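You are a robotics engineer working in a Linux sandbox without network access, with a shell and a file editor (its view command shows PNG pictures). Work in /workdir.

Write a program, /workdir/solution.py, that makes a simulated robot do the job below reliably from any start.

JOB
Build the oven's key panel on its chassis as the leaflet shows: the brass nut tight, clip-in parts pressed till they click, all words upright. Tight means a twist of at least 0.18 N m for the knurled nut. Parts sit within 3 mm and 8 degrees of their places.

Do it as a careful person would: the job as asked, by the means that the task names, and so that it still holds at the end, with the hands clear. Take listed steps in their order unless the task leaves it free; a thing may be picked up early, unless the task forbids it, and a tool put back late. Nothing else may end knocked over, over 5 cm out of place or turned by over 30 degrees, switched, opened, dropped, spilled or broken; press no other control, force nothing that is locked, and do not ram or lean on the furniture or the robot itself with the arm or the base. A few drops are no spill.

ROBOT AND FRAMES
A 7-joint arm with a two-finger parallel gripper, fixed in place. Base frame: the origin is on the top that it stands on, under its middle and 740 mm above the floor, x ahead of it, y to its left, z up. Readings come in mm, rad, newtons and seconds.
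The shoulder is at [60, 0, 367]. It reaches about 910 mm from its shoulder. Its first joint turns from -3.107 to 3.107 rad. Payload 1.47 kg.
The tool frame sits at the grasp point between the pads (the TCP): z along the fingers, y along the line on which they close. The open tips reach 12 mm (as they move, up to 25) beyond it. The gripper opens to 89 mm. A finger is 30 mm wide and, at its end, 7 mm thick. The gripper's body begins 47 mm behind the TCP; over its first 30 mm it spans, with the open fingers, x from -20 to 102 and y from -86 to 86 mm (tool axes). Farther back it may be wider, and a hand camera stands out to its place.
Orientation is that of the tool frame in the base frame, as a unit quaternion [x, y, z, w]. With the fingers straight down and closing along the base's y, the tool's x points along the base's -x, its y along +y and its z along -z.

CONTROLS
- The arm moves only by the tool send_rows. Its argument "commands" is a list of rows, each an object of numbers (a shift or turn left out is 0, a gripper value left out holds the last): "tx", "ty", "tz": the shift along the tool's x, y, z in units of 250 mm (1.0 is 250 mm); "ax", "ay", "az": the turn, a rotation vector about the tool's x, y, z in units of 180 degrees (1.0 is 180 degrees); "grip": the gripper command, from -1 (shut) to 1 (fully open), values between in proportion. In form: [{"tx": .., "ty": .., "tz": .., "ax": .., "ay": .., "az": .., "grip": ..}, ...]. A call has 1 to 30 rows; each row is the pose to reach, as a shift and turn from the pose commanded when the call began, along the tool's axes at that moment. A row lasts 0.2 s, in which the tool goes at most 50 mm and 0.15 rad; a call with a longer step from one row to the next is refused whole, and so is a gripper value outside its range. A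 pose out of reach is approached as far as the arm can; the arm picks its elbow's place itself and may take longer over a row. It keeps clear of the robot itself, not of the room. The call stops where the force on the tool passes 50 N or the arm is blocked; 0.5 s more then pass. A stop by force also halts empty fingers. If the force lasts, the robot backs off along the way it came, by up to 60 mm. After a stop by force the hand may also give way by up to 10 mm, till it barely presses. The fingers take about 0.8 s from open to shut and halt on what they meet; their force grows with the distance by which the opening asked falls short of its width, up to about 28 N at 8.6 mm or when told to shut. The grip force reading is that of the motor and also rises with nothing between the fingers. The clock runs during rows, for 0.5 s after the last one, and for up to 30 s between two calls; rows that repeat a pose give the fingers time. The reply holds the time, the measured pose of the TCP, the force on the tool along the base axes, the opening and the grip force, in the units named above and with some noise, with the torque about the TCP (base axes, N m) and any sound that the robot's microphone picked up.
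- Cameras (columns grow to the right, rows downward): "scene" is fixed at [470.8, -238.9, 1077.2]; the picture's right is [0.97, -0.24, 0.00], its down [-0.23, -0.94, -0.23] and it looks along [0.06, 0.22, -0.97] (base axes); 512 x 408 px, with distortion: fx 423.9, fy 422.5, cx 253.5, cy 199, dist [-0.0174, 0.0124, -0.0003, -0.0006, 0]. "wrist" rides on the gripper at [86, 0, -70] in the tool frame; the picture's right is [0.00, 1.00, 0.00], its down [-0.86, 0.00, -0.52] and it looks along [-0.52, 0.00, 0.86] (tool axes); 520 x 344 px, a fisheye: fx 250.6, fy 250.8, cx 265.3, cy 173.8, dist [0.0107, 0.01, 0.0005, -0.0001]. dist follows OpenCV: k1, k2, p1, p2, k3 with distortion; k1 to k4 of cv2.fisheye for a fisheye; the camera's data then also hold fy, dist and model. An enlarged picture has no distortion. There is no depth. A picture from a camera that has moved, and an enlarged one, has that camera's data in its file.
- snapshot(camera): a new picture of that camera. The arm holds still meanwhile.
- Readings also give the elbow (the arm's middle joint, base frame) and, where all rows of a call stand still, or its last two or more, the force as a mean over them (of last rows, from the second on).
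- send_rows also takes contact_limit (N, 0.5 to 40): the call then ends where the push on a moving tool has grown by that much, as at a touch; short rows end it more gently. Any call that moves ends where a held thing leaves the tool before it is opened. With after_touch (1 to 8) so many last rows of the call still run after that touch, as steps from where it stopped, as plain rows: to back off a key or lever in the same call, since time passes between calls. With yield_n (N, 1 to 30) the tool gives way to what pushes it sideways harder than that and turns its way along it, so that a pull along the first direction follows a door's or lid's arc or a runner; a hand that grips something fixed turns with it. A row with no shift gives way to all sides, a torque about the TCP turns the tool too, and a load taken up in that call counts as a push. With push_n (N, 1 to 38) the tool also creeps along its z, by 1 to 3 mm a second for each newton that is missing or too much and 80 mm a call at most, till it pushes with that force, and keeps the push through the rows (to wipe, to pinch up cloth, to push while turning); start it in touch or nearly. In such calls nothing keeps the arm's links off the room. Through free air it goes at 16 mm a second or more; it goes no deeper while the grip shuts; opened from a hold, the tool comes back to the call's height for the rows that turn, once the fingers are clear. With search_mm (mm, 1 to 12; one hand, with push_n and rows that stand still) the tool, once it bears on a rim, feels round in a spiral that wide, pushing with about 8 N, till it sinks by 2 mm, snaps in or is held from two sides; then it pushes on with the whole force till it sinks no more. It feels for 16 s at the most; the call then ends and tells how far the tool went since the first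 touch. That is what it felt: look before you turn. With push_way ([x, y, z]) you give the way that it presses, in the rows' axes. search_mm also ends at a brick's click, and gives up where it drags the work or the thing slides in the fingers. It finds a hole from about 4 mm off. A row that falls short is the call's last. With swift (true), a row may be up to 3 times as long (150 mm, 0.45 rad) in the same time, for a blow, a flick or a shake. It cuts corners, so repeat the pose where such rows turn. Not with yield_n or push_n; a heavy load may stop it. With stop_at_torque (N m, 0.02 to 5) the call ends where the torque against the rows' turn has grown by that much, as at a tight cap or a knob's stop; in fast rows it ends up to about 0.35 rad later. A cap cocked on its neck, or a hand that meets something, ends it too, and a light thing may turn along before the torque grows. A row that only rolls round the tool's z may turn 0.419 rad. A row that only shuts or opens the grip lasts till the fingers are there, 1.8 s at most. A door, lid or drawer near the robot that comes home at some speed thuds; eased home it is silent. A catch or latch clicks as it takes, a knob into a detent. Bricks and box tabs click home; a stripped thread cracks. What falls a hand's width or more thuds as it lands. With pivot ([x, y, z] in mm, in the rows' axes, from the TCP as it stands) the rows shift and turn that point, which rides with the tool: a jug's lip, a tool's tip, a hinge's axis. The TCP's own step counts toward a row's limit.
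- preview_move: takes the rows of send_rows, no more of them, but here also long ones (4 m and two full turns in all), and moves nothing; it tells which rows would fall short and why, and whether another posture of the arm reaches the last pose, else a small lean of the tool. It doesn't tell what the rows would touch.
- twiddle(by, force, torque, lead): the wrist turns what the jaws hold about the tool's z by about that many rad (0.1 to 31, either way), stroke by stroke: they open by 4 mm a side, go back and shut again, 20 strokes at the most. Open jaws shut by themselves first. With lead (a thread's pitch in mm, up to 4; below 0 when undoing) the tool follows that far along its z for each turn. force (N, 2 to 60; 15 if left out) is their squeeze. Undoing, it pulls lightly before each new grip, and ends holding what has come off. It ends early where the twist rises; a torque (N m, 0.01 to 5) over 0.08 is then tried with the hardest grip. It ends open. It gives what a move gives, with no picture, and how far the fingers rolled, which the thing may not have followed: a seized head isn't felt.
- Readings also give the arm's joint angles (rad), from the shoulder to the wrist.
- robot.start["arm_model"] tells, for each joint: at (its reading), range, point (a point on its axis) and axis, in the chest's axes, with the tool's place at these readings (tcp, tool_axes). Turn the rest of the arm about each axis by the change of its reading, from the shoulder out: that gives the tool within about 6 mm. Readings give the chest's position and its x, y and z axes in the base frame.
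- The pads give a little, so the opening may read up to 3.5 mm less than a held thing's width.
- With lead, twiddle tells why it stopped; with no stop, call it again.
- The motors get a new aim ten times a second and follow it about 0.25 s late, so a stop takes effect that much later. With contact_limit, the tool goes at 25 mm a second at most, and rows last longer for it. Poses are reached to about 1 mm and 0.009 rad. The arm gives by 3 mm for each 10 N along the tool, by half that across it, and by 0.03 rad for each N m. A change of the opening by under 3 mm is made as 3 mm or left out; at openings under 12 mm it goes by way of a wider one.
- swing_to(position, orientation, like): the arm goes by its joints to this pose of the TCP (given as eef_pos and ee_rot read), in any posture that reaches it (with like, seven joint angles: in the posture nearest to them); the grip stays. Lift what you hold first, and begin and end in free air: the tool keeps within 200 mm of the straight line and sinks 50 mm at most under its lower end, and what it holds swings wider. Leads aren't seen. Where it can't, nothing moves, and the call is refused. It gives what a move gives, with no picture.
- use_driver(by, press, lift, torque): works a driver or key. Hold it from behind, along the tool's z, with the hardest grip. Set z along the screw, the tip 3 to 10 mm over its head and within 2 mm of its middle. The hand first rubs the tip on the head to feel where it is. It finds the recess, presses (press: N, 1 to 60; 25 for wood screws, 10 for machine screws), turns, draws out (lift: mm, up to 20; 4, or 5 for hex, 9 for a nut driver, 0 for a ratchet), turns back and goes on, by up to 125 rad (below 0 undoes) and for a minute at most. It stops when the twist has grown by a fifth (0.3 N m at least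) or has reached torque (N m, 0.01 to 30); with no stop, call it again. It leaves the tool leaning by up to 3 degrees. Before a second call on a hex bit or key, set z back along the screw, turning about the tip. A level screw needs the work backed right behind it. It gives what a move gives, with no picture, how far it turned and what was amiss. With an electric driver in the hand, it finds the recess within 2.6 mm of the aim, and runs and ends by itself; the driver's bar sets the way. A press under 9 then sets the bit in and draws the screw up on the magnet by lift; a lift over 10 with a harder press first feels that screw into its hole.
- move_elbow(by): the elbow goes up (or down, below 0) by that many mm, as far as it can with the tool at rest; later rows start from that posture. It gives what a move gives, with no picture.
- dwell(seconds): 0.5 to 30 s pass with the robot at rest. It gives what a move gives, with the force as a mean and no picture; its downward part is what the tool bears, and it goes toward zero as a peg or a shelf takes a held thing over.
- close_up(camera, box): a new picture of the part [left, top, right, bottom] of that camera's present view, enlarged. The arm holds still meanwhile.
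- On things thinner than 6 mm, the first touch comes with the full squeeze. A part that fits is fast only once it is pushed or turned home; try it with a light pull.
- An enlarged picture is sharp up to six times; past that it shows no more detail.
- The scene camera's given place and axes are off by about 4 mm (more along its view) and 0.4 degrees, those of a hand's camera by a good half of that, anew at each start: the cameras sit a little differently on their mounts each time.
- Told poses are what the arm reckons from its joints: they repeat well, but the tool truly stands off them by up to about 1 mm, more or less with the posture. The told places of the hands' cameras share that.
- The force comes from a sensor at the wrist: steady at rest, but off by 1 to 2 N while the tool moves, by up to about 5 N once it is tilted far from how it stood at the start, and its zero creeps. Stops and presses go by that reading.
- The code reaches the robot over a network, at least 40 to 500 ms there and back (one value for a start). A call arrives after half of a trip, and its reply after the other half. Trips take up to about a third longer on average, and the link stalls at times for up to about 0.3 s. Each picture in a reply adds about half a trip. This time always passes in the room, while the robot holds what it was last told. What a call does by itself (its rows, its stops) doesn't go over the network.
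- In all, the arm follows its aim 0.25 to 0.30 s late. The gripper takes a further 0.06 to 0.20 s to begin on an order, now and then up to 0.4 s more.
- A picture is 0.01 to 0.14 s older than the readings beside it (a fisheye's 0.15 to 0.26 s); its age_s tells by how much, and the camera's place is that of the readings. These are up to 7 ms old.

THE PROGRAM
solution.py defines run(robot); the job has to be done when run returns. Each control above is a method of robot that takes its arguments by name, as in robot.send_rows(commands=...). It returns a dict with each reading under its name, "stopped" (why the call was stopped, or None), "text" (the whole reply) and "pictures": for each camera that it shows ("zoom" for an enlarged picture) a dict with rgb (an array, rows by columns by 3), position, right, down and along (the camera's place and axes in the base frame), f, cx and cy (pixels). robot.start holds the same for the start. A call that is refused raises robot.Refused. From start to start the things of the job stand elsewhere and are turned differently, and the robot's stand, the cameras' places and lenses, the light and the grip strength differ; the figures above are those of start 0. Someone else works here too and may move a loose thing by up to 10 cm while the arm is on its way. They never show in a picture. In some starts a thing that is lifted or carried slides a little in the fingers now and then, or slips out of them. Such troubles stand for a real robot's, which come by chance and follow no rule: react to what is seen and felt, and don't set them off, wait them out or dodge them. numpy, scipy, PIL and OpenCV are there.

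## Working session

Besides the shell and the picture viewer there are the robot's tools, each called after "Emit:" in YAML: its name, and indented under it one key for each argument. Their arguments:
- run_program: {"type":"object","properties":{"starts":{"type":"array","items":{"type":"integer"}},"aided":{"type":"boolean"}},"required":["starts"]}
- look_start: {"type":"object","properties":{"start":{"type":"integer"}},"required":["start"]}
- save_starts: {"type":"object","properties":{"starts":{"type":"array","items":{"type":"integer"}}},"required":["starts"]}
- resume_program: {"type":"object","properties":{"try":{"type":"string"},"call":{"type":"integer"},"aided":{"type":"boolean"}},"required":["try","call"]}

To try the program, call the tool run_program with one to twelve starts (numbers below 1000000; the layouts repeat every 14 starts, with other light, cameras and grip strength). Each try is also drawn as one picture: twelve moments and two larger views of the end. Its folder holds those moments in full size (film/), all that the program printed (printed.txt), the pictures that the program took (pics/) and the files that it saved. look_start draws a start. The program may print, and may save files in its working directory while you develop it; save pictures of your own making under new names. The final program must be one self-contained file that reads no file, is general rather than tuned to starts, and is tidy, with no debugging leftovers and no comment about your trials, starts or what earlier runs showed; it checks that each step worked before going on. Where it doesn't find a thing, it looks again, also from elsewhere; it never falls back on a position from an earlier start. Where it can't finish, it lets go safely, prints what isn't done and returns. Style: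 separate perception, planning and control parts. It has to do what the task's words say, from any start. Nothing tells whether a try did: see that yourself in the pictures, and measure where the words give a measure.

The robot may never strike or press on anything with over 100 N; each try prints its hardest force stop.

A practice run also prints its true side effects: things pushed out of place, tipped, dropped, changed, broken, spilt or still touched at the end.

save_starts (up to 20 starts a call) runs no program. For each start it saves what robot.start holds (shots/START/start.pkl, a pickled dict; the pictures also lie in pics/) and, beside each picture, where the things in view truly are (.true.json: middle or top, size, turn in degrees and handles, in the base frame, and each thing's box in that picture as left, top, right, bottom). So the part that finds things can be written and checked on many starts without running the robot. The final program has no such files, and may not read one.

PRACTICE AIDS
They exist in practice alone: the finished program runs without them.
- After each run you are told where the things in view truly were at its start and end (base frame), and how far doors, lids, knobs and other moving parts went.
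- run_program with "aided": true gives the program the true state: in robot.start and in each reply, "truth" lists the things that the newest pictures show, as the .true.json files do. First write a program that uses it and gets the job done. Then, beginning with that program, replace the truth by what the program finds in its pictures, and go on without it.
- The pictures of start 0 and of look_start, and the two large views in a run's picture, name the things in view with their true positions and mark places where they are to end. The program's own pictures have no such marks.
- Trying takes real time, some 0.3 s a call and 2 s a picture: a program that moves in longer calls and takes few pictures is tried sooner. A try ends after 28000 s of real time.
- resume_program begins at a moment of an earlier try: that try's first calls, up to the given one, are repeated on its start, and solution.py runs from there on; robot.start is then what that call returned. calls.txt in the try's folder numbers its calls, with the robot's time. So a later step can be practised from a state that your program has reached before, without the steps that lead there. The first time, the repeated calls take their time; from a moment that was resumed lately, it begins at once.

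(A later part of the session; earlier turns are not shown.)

```bash
cd /workdir && awk '/== state 2 /,/== state 3 /' runs/023_start61/trace.txt | cut -c1-230
```

```text
== state 2 display board call 87
!! display board: no clear way was found
 88 send_rows persist/withdraw t=149.6 p=[449.0, 47.5, 200.3] F=[-0.4, 0.0, 0.2] T=[0.01, -0.05, -0.01] o=51.7 g=0 
 89 swing_to  travel/swing t=153.6 p=[190.9, 225.1, 166.7] F=[-0.3, 0.1, 0.4] T=[-0.01, -0.04, -0.01] o=51.7 g=0 
 90 swing_to  travel/swing t=154.9 p=[191.5, 225.2, 106.4] F=[-0.1, -0.1, 0.2] T=[0.02, -0.02, -0.01] o=51.7 g=0 
 91 send_rows persist/take t=156.3 p=[181.9, 231.9, 59.9] F=[-0.5, -0.1, 0.2] T=[0.02, -0.07, -0.03] o=60.8 g=0 
 92 close_up #24 take/sight display board
  sight display board  q 0.64 True [ 0.33 -0.77] -0.1 at [179.95 237.28  -0.03]
grasp display board direct False cost 18.7 open 61.11819972198305 [ 0.99 -0.08  0.    2.94  0.73  0.37  0.39]
 93 send_rows take/close_on t=160.2 p=[177.2, 234.8, 33.8] F=[-0.4, 0.1, 0.2] T=[0.0, -0.04, -0.01] o=60.8 g=0 
 94 send_rows take/close_on t=161.6 p=[177.9, 235.9, 36.2] F=[-0.4, 0.6, 8.3] T=[0.02, -0.13, -0.01] o=19.2 g=28 
 95 send_rows take/close_on t=163.6 p=[177.9, 235.7, 36.5] F=[0.0, 0.2, 0.3] T=[-0.02, 0.0, 0.0] o=61.2 g=0 
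!! display board: the jaws did not get it
 96 send_rows persist/withdraw t=165.0 p=[176.1, 233.9, 108.1] F=[-0.1, -0.2, -0.1] T=[0.04, -0.01, -0.02] o=61.2 g=0 
 97 send_rows look_for/look_for t=166.3 p=[176.7, 234.9, 109.0] F=[-0.2, 0.0, 0.2] T=[0.01, -0.04, -0.02] o=88.7 g=0 
 98 swing_to  travel/swing t=168.2 p=[176.8, 235.1, 169.2] F=[-0.3, -0.2, 0.0] T=[0.04, -0.03, -0.02] o=88.7 g=0 
 99 swing_to  travel/swing t=171.4 p=[180.1, 231.8, 133.7] F=[-0.5, -0.2, 0.1] T=[0.05, -0.06, 0.01] o=88.7 g=0 
100 dwell     go/rest t=172.5 p=[180.1, 231.8, 133.8] F=[-0.4, 0.0, 0.2] T=[0.02, -0.05, 0.01] o=88.7 g=0 
101 close_up #25 look_for/hunt display board
102 swing_to  travel/swing t=174.8 p=[184.5, 235.9, 193.6] F=[-0.1, 0.0, 0.1] T=[0.01, -0.01, -0.02] o=88.7 g=0 
103 swing_to  travel/swing t=175.9 p=[184.9, 235.1, 134.2] F=[-0.6, -0.1, 0.3] T=[0.05, -0.08, 0.01] o=88.7 g=0 
104 dwell     go/rest t=177.1 p=[184.9, 235.1, 134.4] F=[-0.5, 0.0, 0.3] T=[0.03, -0.06, 0.0] o=88.7 g=0 
105 close_up #26 look_for/hunt display board
106 swing_to  travel/swing t=183.1 p=[237.0, 219.6, 206.3] F=[-0.3, 0.0, 0.0] T=[0.01, -0.02, -0.03] o=88.7 g=0 
107 swing_to  travel/swing t=184.5 p=[205.9, 181.0, 115.8] F=[-0.3, -0.2, 0.1] T=[0.02, -0.03, -0.05] o=88.7 g=0 
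108 dwell     go/rest t=185.7 p=[205.9, 181.1, 115.7] F=[-0.3, 0.0, 0.1] T=[0.0, -0.03, -0.04] o=88.7 g=0 
109 close_up #27 look_for/hunt display board
110 swing_to  travel/swing t=187.3 p=[237.3, 219.0, 205.8] F=[-0.3, -0.2, 0.2] T=[0.03, -0.05, -0.04] o=88.7 g=0 
111 swing_to  travel/swing t=189.7 p=[146.1, 252.7, 127.5] F=[-0.2, 0.3, 0.1] T=[-0.01, -0.03, -0.02] o=88.7 g=0 
112 dwell     go/rest t=190.8 p=[146.5, 252.6, 127.7] F=[-0.1, 0.1, 0.2] T=[0.01, -0.01, -0.02] o=88.7 g=0 
113 close_up #28 look_for/hunt display board
  hunt display board 4 at [179.95 237.28  18.  ] q 1.01 True centre [183.22 237.79   8.2 ] up [ 0. -0.  1.]
look_for display board [183.22 237.79   0.  ] up [ 0. -0.  1.] True
114 send_rows persist/take t=198.8 p=[146.5, 252.5, 127.5] F=[-0.4, 0.2, -0.1] T=[0.0, -0.06, -0.02] o=38.4 g=0 
115 swing_to  travel/swing t=200.4 p=[146.6, 252.1, 187.6] F=[-0.2, 0.3, -0.1] T=[-0.04, -0.03, -0.02] o=38.4 g=0 
116 swing_to  travel/swing t=203.0 p=[450.2, -47.3, 304.2] F=[-0.1, 0.2, -0.2] T=[-0.02, 0.0, -0.01] o=38.4 g=0 
117 swing_to  travel/swing t=205.3 p=[182.9, 237.9, 162.5] F=[-0.4, 0.2, 0.0] T=[-0.02, -0.06, -0.01] o=38.4 g=0 
118 swing_to  travel/swing t=206.5 p=[183.7, 237.6, 102.9] F=[-0.5, 0.3, 0.3] T=[-0.04, -0.07, 0.0] o=38.4 g=0 
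119 send_rows persist/take t=208.0 p=[183.5, 237.6, 54.8] F=[-0.3, 0.3, -0.1] T=[-0.03, -0.05, -0.01] o=38.4 g=0 
120 close_up #29 take/sight display board
  sight display board  q -0.22 False [-4.46  8.55] -5.6 at [178.77 246.35   0.  ]
!! display board: it is not where it was seen
121 send_rows persist/withdraw t=209.8 p=[182.6, 238.1, 129.5] F=[-0.5, 0.1, -0.1] T=[0.0, -0.07, -0.02] o=38.4 g=0 
122 send_rows look_for/look_for t=211.2 p=[183.6, 237.5, 129.9] F=[-0.6, -0.1, 0.1] T=[0.03, -0.07, -0.01] o=88.7 g=0 
123 swing_to  travel/swing t=212.5 p=[184.2, 237.7, 189.8] F=[-0.5, 0.2, 0.2] T=[-0.02, -0.07, -0.02] o=88.7 g=0 
124 swing_to  travel/swing t=214.0 p=[244.3, 238.3, 349.5] F=[-0.3, 0.2, 0.1] T=[-0.01, -0.03, -0.03] o=88.7 g=0 
125 dwell     go/rest t=215.1 p=[244.1, 238.5, 349.0] F=[-0.4, 0.2, -0.2] T=[-0.01, -0.05, -0.02] o=88.7 g=0 
126 close_up #30 scan_round/scan display board
look_for display board [187.83 309.39  -0.02] up [ 0. -0.  1.] True
127 send_rows persist/take t=219.6 p=[244.1, 238.5, 349.0] F=[-0.5, -0.1, -0.3] T=[0.02, -0.07, -0.01] o=37.6 g=0 
!! display board: no clear way was found
!! display board: no clear way was found
!! display board: no clear way was found
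128 REFUSED travel/swing swing_to was refused: it found no way there; nothing moved
129 swing_to  travel/swing t=224.4 p=[156.3, 299.3, 169.7] F=[-0.3, 0.3, -0.1] T=[-0.02, -0.03, 0.0] o=37.6 g=0 
130 REFUSED travel/swing swing_to was refused: it found no way there; nothing moved
131 swing_to  travel/swing t=225.9 p=[124.1, 294.5, 95.8] F=[-0.7, 0.1, 0.1] T=[0.01, -0.07, 0.01] o=37.6 g=0 
132 REFUSED travel/swing swing_to was refused: it found no way there; nothing moved
133 REFUSED travel/swing swing_to was refused: it found no way there; nothing moved
134 swing_to  travel/swing t=227.2 p=[121.5, 294.8, 83.9] F=[-0.5, 0.3, -0.3] T=[-0.03, -0.06, -0.02] o=37.6 g=0 
135 REFUSED travel/swing swing_to was refused: it found no way there; nothing moved
136 REFUSED travel/swing swing_to was refused: it found no way there; nothing moved
137 swing_to  travel/swing t=228.5 p=[121.1, 296.9, 77.2] F=[-0.7, 0.3, 0.1] T=[0.0, -0.05, -0.02] o=37.6 g=0 
138 REFUSED travel/swing swing_to was refused: it found no way there; nothing moved
139 REFUSED travel/swing swing_to was refused: it found no way there; nothing moved
140 REFUSED travel/swing swing_to was refused: it found no way there; nothing moved
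141 REFUSED travel/swing swing_to was refused: it found no way there; nothing moved
142 REFUSED travel/swing swing_to was refused: it found no way there; nothing moved
143 swing_to  travel/swing t=230.1 p=[121.0, 297.8, 74.4] F=[-0.4, 0.1, 0.1] T=[0.02, -0.02, -0.02] o=37.6 g=0 
144 REFUSED travel/swing swing_to was refused: it found no way there; nothing moved
145 REFUSED travel/swing swing_to was refused: it found no way there; nothing moved
146 REFUSED travel/swing swing_to was refused: it found no way there; nothing moved
147 REFUSED travel/swing swing_to was refused: it found no way there; nothing moved
148 REFUSED travel/swing swing_to was refused: it found no way there; nothing moved
149 REFUSED travel/swing swing_to was refused: it found no way there; nothing moved
150 send_rows travel/swing t=232.4 p=[120.8, 299.5, 70.4] F=[-0.7, 0.3, 0.0] T=[-0.02, -0.06, -0.03] o=37.6 g=0 
151 REFUSED travel/swing swing_to was refused: it found no way there; nothing moved
152 REFUSED travel/swing swing_to was refused: it found no way there; nothing moved
153 REFUSED travel/swing swing_to was refused: it found no way there; nothing moved
154 REFUSED travel/swing swing_to was refused: it found no way there; nothing moved
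155 REFUSED travel/swing swing_to was refused: it found no way there; nothing moved
156 swing_to  travel/swing t=234.0 p=[119.7, 299.9, 69.4] F=[-0.6, 0.1, -0.1] T=[0.01, -0.06, 0.0] o=37.6 g=0 
157 REFUSED travel/swing swing_to was refused: it found no way there; nothing moved
158 REFUSED travel/swing swing_to was refused: it found no way there; nothing moved
159 REFUSED travel/swing swing_to was refused: it found no way there; nothing moved
160 REFUSED travel/swing swing_to was refused: it found no way there; nothing moved
161 REFUSED travel/swing swing_to was refused: it found no way there; nothing moved
162 REFUSED travel/swing swing_to was refused: it found no way there; nothing moved
163 send_rows travel/swing t=236.3 p=[118.9, 301.0, 66.3] F=[-0.7, 0.1, -0.1] T=[0.02, -0.07, 0.0] o=37.6 g=0 
164 REFUSED travel/swing swing_to was refused: it found no way there; nothing moved
165 REFUSED travel/swing swing_to was refused: it found no way there; nothing moved
166 REFUSED travel/swing swing_to was refused: it found no way there; nothing moved
167 REFUSED travel/swing swing_to was refused: it found no way there; nothing moved
168 REFUSED travel/swing swing_to was refused: it found no way there; nothing moved
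169 REFUSED travel/swing swing_to was refused: it found no way there; nothing moved
170 send_rows travel/swing t=238.6 p=[119.5, 301.5, 65.2] F=[-0.5, -0.3, -0.1] T=[0.04, -0.06, 0.03] o=37.6 g=0 
171 REFUSED travel/swing swing_to was refused: it found no way there; nothing moved
172 REFUSED travel/swing swing_to was refused: it found no way there; nothing moved
173 REFUSED travel/swing swing_to was refused: it found no way there; nothing moved
174 REFUSED travel/swing swing_to was refused: it found no way there; nothing moved
175 REFUSED travel/swing swing_to was refused: it found no way there; nothing moved
176 REFUSED travel/swing swing_to was refused: it found no way there; nothing moved
177 send_rows travel/swing t=240.9 p=[119.5, 301.1, 63.8] F=[-0.8, -0.1, 0.1] T=[0.03, -0.05, 0.0] o=37.6 g=0 
!! display board: the arm found no way there
178 send_rows persist/withdraw t=242.3 p=[119.9, 300.8, 138.4] F=[-0.6, 0.1, -0.2] T=[0.01, -0.08, -0.02] o=37.6 g=0 
179 REFUSED travel/swing swing_to was refused: it found no way there; nothing moved
180 REFUSED travel/swing swing_to was refused: it found no way there; nothing moved
181 REFUSED travel/swing swing_to was refused: it found no way there; nothing moved
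182 REFUSED travel/swing swing_to was refused: it found no way there; nothing moved
183 REFUSED travel/swing swing_to was refused: it found no way there; nothing moved
184 swing_to  travel/swing t=244.9 p=[117.1, 299.3, 126.7] F=[-0.5, 0.7, -0.3] T=[-0.04, -0.05, -0.07] o=37.6 g=0 
185 REFUSED travel/swing swing_to was refused: it found no way there; nothing moved
186 REFUSED travel/swing swing_to was refused: it found no way there; nothing moved
187 REFUSED travel/swing swing_to was refused: it found no way there; nothing moved
188 REFUSED travel/swing swing_to was refused: it found no way there; nothing moved
189 REFUSED travel/swing swing_to was refused: it found no way there; nothing moved
190 swing_to  travel/swing t=246.5 p=[115.9, 297.8, 115.9] F=[-0.3, 0.0, 0.0] T=[0.03, -0.02, 0.01] o=37.6 g=0 
191 REFUSED travel/swing swing_to was refused: it found no way there; nothing moved
192 REFUSED travel/swing swing_to was refused: it found no way there; nothing moved
193 swing_to  travel/swing t=247.8 p=[115.1, 296.2, 97.7] F=[-0.2, 0.1, -0.4] T=[-0.01, -0.04, -0.01] o=37.6 g=0 
194 REFUSED travel/swing swing_to was refused: it found no way there; nothing moved
195 REFUSED travel/swing swing_to was refused: it found no way there; nothing moved
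196 swing_to  travel/swing t=249.0 p=[116.4, 298.7, 86.3] F=[-0.5, 0.2, 0.2] T=[0.01, -0.01, -0.03] o=37.6 g=0 
197 REFUSED travel/swing swing_to was refused: it found no way there; nothing moved
198 REFUSED travel/swing swing_to was refused: it found no way there; nothing moved
199 swing_to  travel/swing t=250.3 p=[117.2, 302.7, 78.7] F=[-0.7, 0.5, 0.0] T=[-0.01, -0.05, -0.03] o=37.6 g=0 
200 REFUSED travel/swing swing_to was refused: it found no way there; nothing moved
201 REFUSED travel/swing swing_to was refused: it found no way there; nothing moved
202 swing_to  travel/swing t=251.5 p=[119.6, 306.9, 74.0] F=[-0.6, 0.2, 0.0] T=[0.01, -0.05, 0.01] o=37.6 g=0 
203 REFUSED travel/swing swing_to was refused: it found no way there; nothing moved
204 REFUSED travel/swing swing_to was refused: it found no way there; nothing moved
205 swing_to  travel/swing t=252.7 p=[120.6, 311.5, 71.8] F=[-0.7, 0.2, 0.2] T=[0.02, -0.02, 0.0] o=37.6 g=0 
206 REFUSED travel/swing swing_to was refused: it found no way there; nothing moved
207 REFUSED travel/swing swing_to was refused: it found no way there; nothing moved
208 swing_to  travel/swing t=253.9 p=[121.4, 314.9, 70.2] F=[-0.3, 0.0, -0.2] T=[0.01, -0.04, 0.0] o=37.6 g=0 
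209 REFUSED travel/swing swing_to was refused: it found no way there; nothing moved
210 REFUSED travel/swing swing_to was refused: it found no way there; nothing moved
211 swing_to  travel/swing t=255.1 p=[122.0, 318.6, 69.9] F=[-0.8, 0.5, 0.1] T=[-0.01, -0.03, -0.03] o=37.6 g=0 
212 REFUSED travel/swing swing_to was refused: it found no way there; nothing moved
213 REFUSED travel/swing swing_to was refused: it found no way there; nothing moved
214 REFUSED travel/swing swing_to was refused: it found no way there; nothing moved
215 REFUSED travel/swing swing_to was refused: it found no way there; nothing moved
216 REFUSED travel/swing swing_to was refused: it found no way there; nothing moved
217 swing_to  travel/swing t=256.6 p=[122.0, 319.7, 70.0] F=[-0.6, 0.4, -0.1] T=[-0.02, -0.05, -0.03] o=37.6 g=0 
!! display board: the arm found no way there
218 send_rows persist/withdraw t=258.4 p=[122.8, 319.9, 145.1] F=[-0.6, 0.1, 0.1] T=[0.01, -0.04, -0.03] o=37.6 g=0 
219 swing_to  travel/swing t=264.2 p=[164.6, 311.6, 101.1] F=[-0.5, 0.2, -0.1] T=[-0.03, -0.06, -0.03] o=37.6 g=0 
220 send_rows persist/take t=265.6 p=[181.3, 310.1, 55.6] F=[-0.4, 0.1, 0.0] T=[0.0, -0.05, -0.01] o=37.6 g=0 
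221 close_up #31 take/sight display board
  sight display board  q 0.65 True [-0.07 -0.2 ] -0.2 at [187.75 309.18  -0.02]
grasp display board direct False cost 14.4 open 38 [ 1.33  0.12  0.    2.71 -0.94  0.43 -0.82]
222 send_rows take/close_on t=268.4 p=[189.9, 308.8, 30.2] F=[-0.1, 0.0, 0.2] T=[0.01, 0.0, -0.01] o=37.6 g=0 
223 send_rows take/close_on t=269.7 p=[189.9, 308.8, 30.2] F=[-0.1, 0.0, 0.2] T=[0.02, 0.01, -0.01] o=27.9 g=28 
224 send_rows take/close_on t=270.8 p=[189.6, 308.9, 45.4] F=[-0.2, 0.1, -0.3] T=[-0.01, -0.02, -0.02] o=27.9 g=28 
  carry None [ 1.31  0.36 -0.1   2.6  -1.3   0.31 -0.55]
225 send_rows carry/withdraw t=273.7 p=[190.4, 307.9, 119.7] F=[-0.6, 0.0, -0.8] T=[0.0, -0.1, -0.02] o=27.9 g=28 
  carry None [ 1.25  0.04  0.01  2.72 -0.89  0.45 -0.96]
226 send_rows carry/withdraw t=276.5 p=[189.8, 309.0, 195.8] F=[-0.6, 0.1, -0.2] T=[0.02, -0.07, -0.01] o=27.9 g=28 
227 swing_to  travel/swing t=277.7 p=[190.0, 308.6, 255.5] F=[-0.4, 0.3, -0.3] T=[-0.03, -0.05, -0.03] o=27.9 g=28 
228 swing_to  travel/swing t=281.1 p=[389.2, 197.3, 232.5] F=[-0.3, 0.1, -0.1] T=[-0.01, -0.02, -0.01] o=27.9 g=28 
229 swing_to  travel/swing t=282.5 p=[295.4, 141.5, 102.9] F=[-0.3, 0.0, -0.4] T=[0.03, -0.01, -0.01] o=27.9 g=28 
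230 send_rows set_down/carry t=284.1 p=[282.9, 150.0, 59.9] F=[-0.3, 0.1, -0.1] T=[0.0, -0.04, -0.01] o=27.9 g=28 
231 send_rows set_down/feel t=288.5 p=[283.0, 149.6, 30.2] F=[-0.1, 0.2, 0.7] T=[0.0, -0.02, 0.0] o=27.9 g=28 STOP 
  >> touch [-164.67   33.01  -24.1 ] [0.2 0.1 0.8] ['snap']
232 send_rows persist/set_down t=289.6 p=[283.0, 149.6, 30.2] F=[-0.2, -0.1, -0.2] T=[0.05, -0.02, -0.02] o=36.9 g=0 
233 send_rows persist/set_down t=290.8 p=[303.0, 135.1, 100.7] F=[-0.1, 0.5, 0.1] T=[-0.05, -0.02, 0.01] o=36.9 g=0 
234 swing_to  travel/swing t=294.6 p=[284.9, 148.8, 102.5] F=[-0.4, -0.1, -0.2] T=[0.04, -0.06, 0.0] o=36.9 g=0 
235 send_rows persist/take t=296.0 p=[284.2, 148.2, 54.2] F=[-0.4, -0.1, -0.1] T=[0.04, -0.05, -0.01] o=36.9 g=0 
236 close_up #32 take/sight display board
  sight display board  q 0.73 True [-0.05  0.13] -0.1 at [284.36 148.73   0.  ]
grasp display board direct True cost -3.9 open 38 [ 0.59 -0.06  0.    2.96  0.    0.24 -1.93]
237 send_rows take/close_on t=298.3 p=[284.5, 148.6, 27.1] F=[-0.4, 0.4, -0.1] T=[-0.05, -0.05, 0.0] o=36.9 g=0 
238 send_rows take/close_on t=299.6 p=[284.6, 148.7, 27.1] F=[-0.4, 0.3, 0.2] T=[-0.02, -0.05, 0.0] o=27.9 g=28 
239 close_up #33 take/close_on display board
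240 send_rows take/close_on t=300.9 p=[284.3, 148.5, 42.1] F=[-0.8, 0.2, -0.2] T=[-0.01, -0.1, 0.0] o=27.9 g=28 
  carry (27, '168 mm', 'top 40') [ 0.58  0.28 -0.01  2.91 -0.03 -0.04 -1.91]
241 send_rows line_up/carry t=307.7 p=[449.7, 115.2, 65.8] F=[-0.2, 0.3, -0.3] T=[-0.03, -0.03, -0.01] o=27.9 g=28 
242 send_rows line_up/carry t=308.6 p=[449.6, 115.3, 65.9] F=[-0.3, 0.2, -0.3] T=[-0.01, -0.04, -0.01] o=27.9 g=28 
243 close_up #34 persist/line_up display board
  base 0.78 0.13 [0.07 0.06 0.02]
244 send_rows insert/enter t=310.1 p=[449.6, 115.3, 61.4] F=[-0.1, 0.4, -0.1] T=[-0.05, -0.01, 0.0] o=27.9 g=28 
245 send_rows enter/feel t=312.1 p=[449.6, 115.3, 52.4] F=[-0.3, 0.2, 0.1] T=[0.0, -0.05, 0.01] o=27.9 g=28 STOP 
  >> touch [0.29 0.05 1.22] [-0.2 -0.2  0.2] []
246 send_rows enter/press t=313.6 p=[449.6, 115.4, 52.2] F=[-0.3, -0.5, 8.8] T=[-0.05, 0.01, -0.01] o=27.9 g=28 
  >> press 7 [0.4  0.15 1.02] [-0.2 -0.9  8.9] []
247 send_rows click/press t=315.0 p=[449.5, 115.2, 52.1] F=[0.4, 1.1, 12.4] T=[-0.06, -0.01, 0.0] o=27.9 g=28 
  >> press 14 [0.41 0.   0.92] [ 0.5  0.7 12.5] []
248 send_rows click/press t=316.5 p=[449.5, 114.8, 51.2] F=[-0.2, 0.5, 18.9] T=[-0.13, 0.06, 0.03] o=27.9 g=28 ['heard: snap']
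  >> press 19 [ 0.36 -0.4   0.02] [-0.1  0.1 19. ] ['snap']
249 send_rows let_go/press t=318.8 p=[449.6, 114.8, 51.2] F=[0.8, 0.4, -3.2] T=[0.02, -0.18, 0.03] o=27.9 g=27 
  >> press 1 [ 0.4  -0.45  0.02] [ 0.9  0.  -3.1] ['snap']
250 send_rows insert/let_go t=320.1 p=[449.5, 115.1, 52.1] F=[-0.3, 0.1, -0.1] T=[0.0, -0.04, 0.0] o=32.9 g=0 
251 send_rows insert/let_go t=321.8 p=[448.7, 115.1, 95.5] F=[-0.2, 0.2, -0.5] T=[-0.02, -0.02, -0.01] o=32.9 g=0 
252 close_up #35 insert/confirm display board
  done 0.83 1.00 [0.4  0.14 0.44] [0.29 0.18 0.14]
253 send_rows insert/confirm t=322.9 p=[448.0, 115.0, 125.4] F=[-0.1, 0.1, 0.0] T=[0.0, -0.01, -0.02] o=32.9 g=0 
== state 3 scale ring call 253
```

```bash
cd /workdir && for s in 56:14 59:13 59:14 60:14 62:13 64:14 68:11; do r=${s%:*}; k=${s#*:}; echo "#### $r"; awk "/== state $k /,/== state $((k+1)) /" runs/023_start$r/trace.txt | awk '/base /,0' | cut -c1-190; done
```

```text
#### 56
  base 0.52 0.11 [-0.55 -0.22  0.16]
402 send_rows insert/enter t=930.6 p=[575.3, 33.4, 81.4] F=[0.3, -0.3, -1.3] T=[0.04, 0.03, 0.0] o=13.9 g=28 
403 send_rows enter/feel t=932.6 p=[574.7, 33.2, 74.7] F=[0.3, -0.1, -0.6] T=[0.04, 0.06, 0.02] o=13.9 g=28 STOP 
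  >> touch [-0.95 -0.16  4.06] [0.  0.2 0.7] []
404 send_rows enter/press t=934.5 p=[574.6, 33.2, 74.6] F=[-1.4, -0.1, 4.7] T=[0.01, 0.06, 0.03] o=13.9 g=28 
  >> press 7 [-0.91 -0.16  3.96] [-1.7  0.2  6. ] []
405 send_rows click/press t=936.5 p=[574.7, 33.2, 73.7] F=[2.7, 0.1, 7.4] T=[0.04, 0.15, 0.03] o=13.9 g=28 
  >> press 14 [-0.6  -0.09  3.07] [2.4 0.4 8.7] []
406 send_rows click/press t=938.5 p=[574.5, 33.2, 72.0] F=[0.8, -0.9, 14.4] T=[-0.02, 0.18, 0.04] o=13.9 g=28 
  >> press 19 [-0.73 -0.23  1.37] [ 0.5 -0.6 15.7] []
407 send_rows click/press t=940.4 p=[574.3, 33.1, 71.1] F=[0.9, -0.5, 18.1] T=[0.06, 0.4, 0.01] o=13.9 g=28 ['heard: snap']
  >> press 23 [-1.14 -0.26  0.46] [ 0.6 -0.2 19.4] ['snap']
408 send_rows let_go/press t=943.2 p=[574.3, 33.0, 70.9] F=[0.0, -0.2, 4.0] T=[0.06, -0.01, 0.03] o=13.9 g=28 ['heard: pop']
  >> press 1 [-1.14 -0.36  0.26] [-0.3  0.1  5.3] ['snap', 'pop']
409 send_rows insert/let_go t=945.1 p=[574.2, 33.0, 70.9] F=[0.2, -0.2, -1.1] T=[0.04, 0.03, 0.01] o=18.2 g=0 ['heard: snap']
410 send_rows insert/let_go t=947.1 p=[575.5, 33.1, 115.9] F=[0.6, -0.6, -1.3] T=[0.09, 0.08, 0.0] o=18.2 g=0 
411 close_up #93 insert/confirm black cap
  done 0.80 0.71 [-0.45 -0.08  0.15] [-0.06  0.07 -0.19]
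412 send_rows insert/confirm t=949.1 p=[575.1, 33.1, 145.5] F=[0.5, -0.5, -1.0] T=[0.08, 0.08, 0.0] o=18.2 g=0 
== state 15 START key call 412
#### 59
  base 0.53 0.14 [-0.86 -0.87  0.15]
385 send_rows insert/enter t=753.9 p=[449.4, 133.1, 81.0] F=[0.1, 0.3, 0.2] T=[-0.04, 0.02, 0.01] o=14.0 g=27 
386 send_rows enter/feel t=755.5 p=[449.2, 133.2, 75.3] F=[-0.1, -0.3, 0.7] T=[0.0, 0.02, -0.01] o=14.0 g=28 STOP 
  >> touch [-0.34 -0.34  4.12] [-0.2 -0.6  0.5] []
387 send_rows enter/press t=756.9 p=[448.9, 132.8, 75.0] F=[0.7, 0.6, 5.5] T=[0.0, 0.04, -0.01] o=14.0 g=28 
  >> press 7 [-0.57 -0.67  3.83] [0.6 0.3 5.3] []
388 send_rows click/press t=758.5 p=[448.8, 132.7, 74.8] F=[-0.8, -0.3, 14.8] T=[-0.03, 0.14, 0.01] o=14.0 g=28 
  >> press 14 [-0.53 -0.77  3.63] [-0.9 -0.6 14.6] []
389 send_rows click/press t=760.0 p=[448.6, 132.8, 73.3] F=[1.0, 0.7, 16.2] T=[0.0, 0.21, -0.01] o=14.0 g=28 
  >> press 19 [-0.73 -0.67  2.13] [ 0.9  0.4 16. ] []
390 send_rows click/press t=761.5 p=[448.7, 132.6, 72.0] F=[0.5, 1.5, 20.0] T=[0.04, 0.26, -0.01] o=14.0 g=27 
  >> press 23 [-0.56 -0.8   0.83] [ 0.4  1.2 19.8] []
391 send_rows click/press t=762.7 p=[448.6, 132.4, 71.1] F=[0.8, 0.8, 22.3] T=[-0.04, 0.34, -0.03] o=14.0 g=28 ['heard: snap']
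  >> press 23 [-0.73 -1.07 -0.07] [ 0.7  0.5 22.1] ['snap']
392 send_rows let_go/press t=765.4 p=[448.5, 132.4, 70.9] F=[2.7, 0.8, -1.4] T=[0.04, -0.15, -0.01] o=14.0 g=28 ['heard: pop']
  >> press 1 [-0.83 -1.07 -0.27] [ 2.6  0.5 -1.6] ['snap', 'pop']
393 send_rows insert/let_go t=766.4 p=[447.8, 133.5, 71.0] F=[0.2, 0.1, 0.0] T=[-0.02, 0.04, -0.01] o=18.0 g=0 ['heard: snap']
394 send_rows insert/let_go t=768.1 p=[448.8, 132.5, 116.1] F=[0.2, 0.0, -0.1] T=[0.0, 0.03, -0.02] o=18.0 g=0 
395 close_up #80 insert/confirm purple cap
  done 0.68 0.71 [-0.7  -0.63  0.44] [0.02 0.01 0.03]
396 send_rows insert/confirm t=769.1 p=[448.8, 133.0, 146.7] F=[0.3, 0.2, 0.0] T=[-0.02, 0.04, -0.02] o=18.0 g=0 
== state 14 black cap call 396
#### 59
  base 0.51 0.11 [-0.82 -0.53  0.25]
406 send_rows insert/enter t=783.8 p=[475.6, 132.9, 81.9] F=[0.2, 0.0, 0.0] T=[0.0, 0.03, 0.0] o=14.0 g=28 
407 send_rows enter/feel t=785.4 p=[475.4, 133.0, 75.9] F=[-0.3, 0.2, 0.6] T=[-0.04, 0.03, 0.0] o=14.0 g=27 STOP 
  >> touch [-0.53 -0.65  4.3 ] [-0.5  0.2  0.6] []
408 send_rows enter/press t=786.8 p=[475.0, 133.4, 75.4] F=[-0.3, -0.8, 5.9] T=[-0.06, 0.0, -0.01] o=14.0 g=28 
  >> press 7 [-0.79 -0.25  3.8 ] [-0.5 -0.8  5.9] []
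409 send_rows click/press t=788.5 p=[474.9, 133.0, 74.9] F=[1.1, 0.8, 12.4] T=[-0.04, 0.06, -0.01] o=14.0 g=28 
  >> press 14 [-0.61 -0.58  3.31] [ 0.9  0.8 12.4] []
410 send_rows click/press t=789.9 p=[474.8, 133.0, 74.8] F=[-0.9, -1.3, 19.2] T=[-0.1, 0.09, 0.03] o=14.0 g=28 
  >> press 19 [-0.71 -0.58  3.21] [-1.1 -1.3 19.2] []
411 send_rows click/press t=791.1 p=[474.7, 132.9, 74.7] F=[-0.5, -0.7, 24.3] T=[-0.13, 0.14, 0.0] o=14.0 g=28 
  >> press 23 [-0.74 -0.68  3.11] [-0.7 -0.7 24.3] []
412 send_rows click/press t=792.2 p=[474.6, 132.8, 74.6] F=[0.3, 1.7, 21.8] T=[-0.08, 0.12, -0.02] o=14.0 g=28 
  >> press 23 [-0.77 -0.71  3.01] [ 0.1  1.7 21.8] []
413 send_rows let_go/press t=794.8 p=[474.3, 133.0, 73.9] F=[2.1, -0.3, 0.8] T=[-0.1, -0.01, 0.01] o=14.0 g=28 ['heard: pop']
  >> press 1 [-1.56 -0.65  2.3 ] [ 1.9 -0.3  0.8] ['pop']
414 send_rows insert/let_go t=795.9 p=[472.4, 132.8, 73.6] F=[0.3, 0.2, -0.1] T=[-0.03, 0.05, -0.03] o=18.0 g=0 
415 send_rows insert/let_go t=797.5 p=[475.1, 133.2, 116.4] F=[0.2, 0.0, -0.3] T=[0.0, 0.01, -0.02] o=18.0 g=0 
416 send_rows insert/prod t=801.1 p=[476.0, 133.9, 92.5] F=[0.6, 0.3, -0.2] T=[-0.04, 0.07, -0.01] o=0.0 g=22 
417 send_rows prod/feel t=803.6 p=[476.6, 133.8, 78.4] F=[-0.1, 0.0, 0.9] T=[-0.02, 0.0, -0.01] o=0.0 g=22 STOP 
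418 send_rows click/press t=805.7 p=[475.5, 133.3, 76.8] F=[0.6, 0.0, 11.3] T=[-0.11, 0.0, 0.0] o=0.0 g=22 ['heard: snap']
419 send_rows prod/press t=807.1 p=[475.5, 133.3, 76.9] F=[1.3, 0.6, 5.4] T=[-0.06, 0.0, 0.0] o=0.0 g=21 
420 send_rows insert/prod t=808.6 p=[474.9, 134.1, 120.7] F=[0.0, 0.6, 0.0] T=[-0.05, 0.0, -0.02] o=0.0 g=22 
421 close_up #84 insert/confirm black cap
  done 0.81 0.67 [-0.02 -0.01  0.11] [0.01 0.02 0.01]
422 send_rows insert/confirm t=809.6 p=[474.5, 134.0, 150.8] F=[0.1, 0.2, -0.4] T=[-0.02, 0.01, -0.03] o=0.0 g=22 
== state 15 START key call 422
#### 60
  base 0.57 0.11 [-0.27  0.11  0.11]
371 send_rows insert/enter t=719.2 p=[526.1, 31.7, 81.1] F=[0.2, 0.3, 0.6] T=[-0.04, 0.01, 0.01] o=14.0 g=28 
372 send_rows enter/feel t=720.9 p=[525.8, 31.3, 76.2] F=[-0.1, 0.3, 1.2] T=[-0.05, 0.02, 0.0] o=14.0 g=28 STOP 
  >> touch [ 0.04 -0.28  5.21] [-0.3  0.   0.6] []
373 send_rows enter/press t=722.3 p=[524.7, 31.7, 73.7] F=[2.8, 0.5, 1.5] T=[-0.07, -0.02, -0.01] o=14.0 g=28 
  >> press 7 [-0.92  0.12  2.71] [2.6 0.2 0.9] []
374 send_rows click/press t=724.2 p=[524.6, 31.9, 71.4] F=[1.2, 1.5, 9.6] T=[-0.06, 0.05, -0.01] o=14.0 g=28 ['heard: snap, pop']
  >> press 14 [-0.95  0.32  0.41] [1.  1.2 9. ] ['snap', 'pop']
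375 send_rows let_go/press t=725.8 p=[524.8, 31.9, 71.4] F=[1.2, 0.7, 0.6] T=[-0.12, -0.02, 0.0] o=14.0 g=28 ['heard: snap']
  >> press 1 [-0.96  0.25  0.41] [1.  0.4 0. ] ['snap', 'pop', 'snap']
376 send_rows insert/let_go t=727.3 p=[524.9, 31.9, 71.4] F=[0.3, 0.4, 0.2] T=[-0.05, 0.03, 0.0] o=18.0 g=0 
377 send_rows insert/let_go t=728.9 p=[525.2, 32.7, 116.1] F=[0.5, 0.3, 0.2] T=[-0.03, 0.07, 0.0] o=18.0 g=0 
378 close_up #79 insert/confirm black cap
  done 0.81 0.71 [-0.11 -0.03  0.21] [-0.    0.06 -0.17]
379 send_rows insert/confirm t=730.0 p=[525.0, 32.4, 145.4] F=[0.1, 0.3, -0.4] T=[-0.05, 0.01, 0.0] o=18.0 g=0 
== state 15 START key call 379
#### 62
  base 0.50 0.15 [-0.24 -0.01  0.16]
340 send_rows insert/enter t=671.8 p=[499.9, 131.8, 80.6] F=[0.2, -0.4, 0.0] T=[0.06, 0.03, 0.0] o=14.1 g=27 
341 send_rows enter/feel t=673.3 p=[499.5, 131.1, 75.0] F=[0.0, -0.4, 0.7] T=[0.05, 0.04, -0.01] o=14.1 g=28 STOP 
  >> touch [-0.5  -0.15  4.52] [-0.2  0.   0.7] []
342 send_rows enter/press t=674.8 p=[499.3, 131.2, 74.7] F=[-1.7, -1.0, 6.0] T=[0.04, -0.02, -0.01] o=14.1 g=28 
  >> press 7 [-0.63 -0.05  4.22] [-1.9 -0.6  6. ] []
343 send_rows click/press t=676.4 p=[498.6, 131.4, 71.8] F=[2.3, 0.3, 7.7] T=[0.1, -0.05, -0.01] o=14.1 g=28 
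  >> press 14 [-1.06  0.28  1.33] [2.1 0.7 7.7] []
344 send_rows click/press t=678.0 p=[498.4, 131.5, 70.7] F=[1.5, 1.1, 15.5] T=[0.11, 0.15, 0.03] o=14.1 g=27 ['heard: snap']
  >> press 19 [-1.26  0.45  0.23] [ 1.3  1.5 15.5] ['snap']
345 send_rows let_go/press t=680.2 p=[498.7, 131.8, 70.7] F=[2.4, 0.0, 2.4] T=[0.03, -0.05, -0.01] o=14.1 g=28 ['heard: pop']
  >> press 1 [-1.16  0.55  0.22] [2.2 0.4 2.4] ['snap', 'pop']
346 send_rows insert/let_go t=681.4 p=[497.6, 131.8, 69.9] F=[0.2, -0.4, 0.1] T=[0.07, 0.03, -0.01] o=17.9 g=0 ['heard: snap']
347 send_rows insert/let_go t=683.1 p=[500.5, 131.2, 115.4] F=[0.1, -0.5, -0.1] T=[0.07, 0.02, -0.01] o=17.9 g=0 
348 close_up #74 insert/confirm purple cap
  done 0.78 0.71 [-0.29  0.    0.37] [-0.01  0.05 -0.11]
349 send_rows insert/confirm t=684.0 p=[500.1, 131.1, 145.6] F=[0.2, -0.2, 0.2] T=[0.03, 0.03, 0.01] o=17.9 g=0 
== state 14 black cap call 349
#### 64
  base 0.52 0.11 [-0.37 -0.04  0.16]
385 send_rows insert/enter t=745.1 p=[572.1, 82.3, 81.5] F=[0.2, -0.6, 0.4] T=[0.09, 0.02, 0.02] o=13.9 g=28 
386 send_rows enter/feel t=746.8 p=[571.9, 82.1, 75.7] F=[-0.2, -0.5, 0.7] T=[0.07, 0.0, 0.01] o=13.9 g=28 STOP 
  >> touch [-0.35 -0.01  4.26] [-0.4  0.1  0.3] []
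387 send_rows enter/press t=748.3 p=[571.4, 82.1, 74.9] F=[0.5, -0.5, 4.9] T=[0.04, 0.1, 0.02] o=13.9 g=28 
  >> press 7 [-0.78 -0.01  3.47] [0.3 0.1 4.5] []
388 send_rows click/press t=750.0 p=[571.4, 82.1, 74.6] F=[0.3, 0.1, 11.3] T=[0.03, 0.2, 0.01] o=13.9 g=28 
  >> press 14 [-0.63 -0.01  3.18] [ 0.1  0.7 10.9] []
389 send_rows click/press t=751.5 p=[571.3, 82.2, 74.3] F=[0.0, -0.8, 17.6] T=[-0.02, 0.25, 0.01] o=13.9 g=28 
  >> press 19 [-0.66  0.08  2.89] [-0.2 -0.2 17.2] []
390 send_rows click/press t=753.0 p=[571.2, 82.2, 74.2] F=[0.5, -0.2, 22.1] T=[-0.04, 0.32, 0.01] o=13.9 g=28 
  >> press 23 [-0.62  0.16  2.81] [ 0.3  0.4 21.7] []
391 send_rows click/press t=754.1 p=[571.3, 82.2, 74.1] F=[-0.3, -0.5, 24.0] T=[-0.02, 0.38, 0.02] o=13.9 g=28 
  >> press 23 [-0.59  0.16  2.7 ] [-0.5  0.1 23.6] []
392 send_rows let_go/press t=756.8 p=[571.3, 82.2, 74.2] F=[1.0, -1.3, 5.3] T=[0.02, 0.04, 0.05] o=13.9 g=28 
  >> press 1 [-0.8   0.02  2.77] [ 0.8 -0.7  4.9] []
393 send_rows insert/let_go t=758.8 p=[571.2, 82.2, 74.2] F=[0.1, -0.5, 0.4] T=[0.09, 0.0, 0.02] o=18.0 g=0 
394 send_rows insert/let_go t=760.5 p=[571.8, 82.2, 116.5] F=[0.1, -0.2, 0.4] T=[0.04, 0.0, 0.01] o=18.0 g=0 
395 send_rows insert/prod t=764.2 p=[576.2, 81.8, 92.3] F=[-0.3, -0.3, 0.4] T=[0.06, -0.05, 0.01] o=0.0 g=21 
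396 send_rows prod/feel t=766.9 p=[576.7, 82.1, 77.5] F=[-0.8, -0.3, 1.5] T=[0.05, -0.04, 0.01] o=0.0 g=22 STOP ['heard: snap']
397 send_rows prod/press t=768.2 p=[576.2, 82.0, 77.4] F=[0.2, -0.4, 3.7] T=[0.04, -0.04, 0.01] o=0.0 g=22 
398 send_rows insert/prod t=769.7 p=[575.9, 81.8, 121.7] F=[0.0, -0.4, 0.2] T=[0.06, 0.0, 0.01] o=0.0 g=21 
399 close_up #88 insert/confirm black cap
  done 0.53 0.67 [ 0.13 -0.76  0.02] [ 0.02  0.06 -0.3 ]
400 send_rows insert/confirm t=770.8 p=[576.1, 82.0, 150.9] F=[0.0, -0.5, 0.2] T=[0.08, 0.0, 0.01] o=0.0 g=22 
== state 15 START key call 400
#### 68
  base 0.62 0.06 [-0.15 -0.08  0.12]
350 send_rows insert/enter t=729.2 p=[524.7, 161.4, 80.6] F=[0.4, 0.0, -0.1] T=[-0.01, 0.03, 0.01] o=14.0 g=28 
351 send_rows enter/feel t=730.8 p=[525.1, 161.5, 75.4] F=[-0.3, 0.1, 0.9] T=[-0.03, -0.02, 0.01] o=14.0 g=28 STOP 
  >> touch [0.11 0.1  4.45] [-0.7  0.1  1. ] []
352 send_rows enter/press t=732.3 p=[524.8, 161.4, 75.2] F=[1.1, 0.3, 4.9] T=[0.0, -0.04, -0.01] o=14.0 g=28 
  >> press 7 [0.02 0.07 4.25] [0.7 0.3 5. ] []
353 send_rows click/press t=733.9 p=[524.6, 161.3, 74.9] F=[-0.6, 0.1, 12.3] T=[0.0, 0.0, -0.03] o=14.0 g=28 
  >> press 14 [-0.11  0.04  3.95] [-1.   0.1 12.4] []
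354 send_rows click/press t=735.4 p=[524.4, 161.4, 74.0] F=[0.7, 0.3, 17.9] T=[0.05, 0.24, -0.1] o=14.0 g=28 
  >> press 19 [-0.31  0.21  3.05] [ 0.3  0.3 18. ] []
355 send_rows click/press t=736.6 p=[524.2, 161.0, 72.2] F=[3.2, -0.2, 17.3] T=[0.05, 0.19, -0.06] o=14.0 g=28 
  >> press 23 [-0.37 -0.12  1.25] [ 2.8 -0.2 17.4] []
356 send_rows click/press t=737.8 p=[524.2, 161.0, 71.7] F=[0.4, 0.6, 21.6] T=[0.05, 0.23, -0.08] o=14.0 g=28 
  >> press 23 [-0.37 -0.12  0.75] [ 0.   0.6 21.7] []
357 send_rows let_go/press t=740.2 p=[524.4, 161.4, 71.2] F=[0.8, 0.6, 3.9] T=[0.05, 0.06, -0.03] o=14.0 g=28 ['heard: snap']
  >> press 1 [-0.52  0.14  0.25] [0.4 0.6 4. ] ['snap']
358 send_rows insert/let_go t=742.0 p=[524.2, 160.2, 70.8] F=[3.0, -0.3, 1.9] T=[-0.01, 0.01, -0.01] o=17.9 g=0 ['heard: pop']
359 send_rows insert/let_go t=743.6 p=[523.8, 160.8, 115.6] F=[0.3, 0.2, 0.1] T=[-0.05, 0.02, 0.01] o=17.9 g=0 
360 send_rows insert/prod t=747.3 p=[525.2, 160.9, 91.6] F=[0.3, 0.2, 0.2] T=[-0.05, 0.02, 0.01] o=0.0 g=22 
361 send_rows prod/feel t=750.0 p=[524.7, 161.3, 76.5] F=[-0.3, 0.3, 0.9] T=[-0.1, -0.01, 0.01] o=0.0 g=22 STOP 
362 send_rows click/press t=752.2 p=[524.6, 161.0, 76.3] F=[-0.1, 0.0, 14.0] T=[-0.11, -0.02, 0.07] o=0.0 g=22 
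363 send_rows click/press t=754.3 p=[525.1, 160.3, 76.3] F=[0.1, -0.4, 23.2] T=[-0.08, -0.01, 0.07] o=0.0 g=22 
364 send_rows click/press t=756.3 p=[525.1, 160.0, 76.1] F=[-1.0, -0.7, 36.9] T=[-0.09, -0.01, 0.07] o=0.0 g=22 
365 send_rows click/press t=757.6 p=[525.1, 159.9, 76.1] F=[0.2, 0.0, 37.9] T=[-0.07, -0.01, -0.01] o=0.0 g=22 
366 send_rows prod/press t=761.0 p=[525.3, 160.1, 76.4] F=[2.4, 0.7, 9.5] T=[-0.09, 0.0, 0.02] o=0.0 g=22 
367 send_rows insert/prod t=762.4 p=[525.8, 161.4, 121.3] F=[0.3, 0.3, -0.1] T=[-0.09, 0.04, -0.01] o=0.0 g=22 
368 close_up #81 insert/confirm yellow cap
  done 0.54 0.67 [ 0.01 -0.71  0.11] [ 0.02  0.02 -0.05]
369 send_rows insert/confirm t=763.4 p=[525.4, 161.1, 151.4] F=[0.2, 0.2, 0.3] T=[-0.06, 0.01, 0.02] o=0.0 g=23 
== state 12 white cap call 369
```

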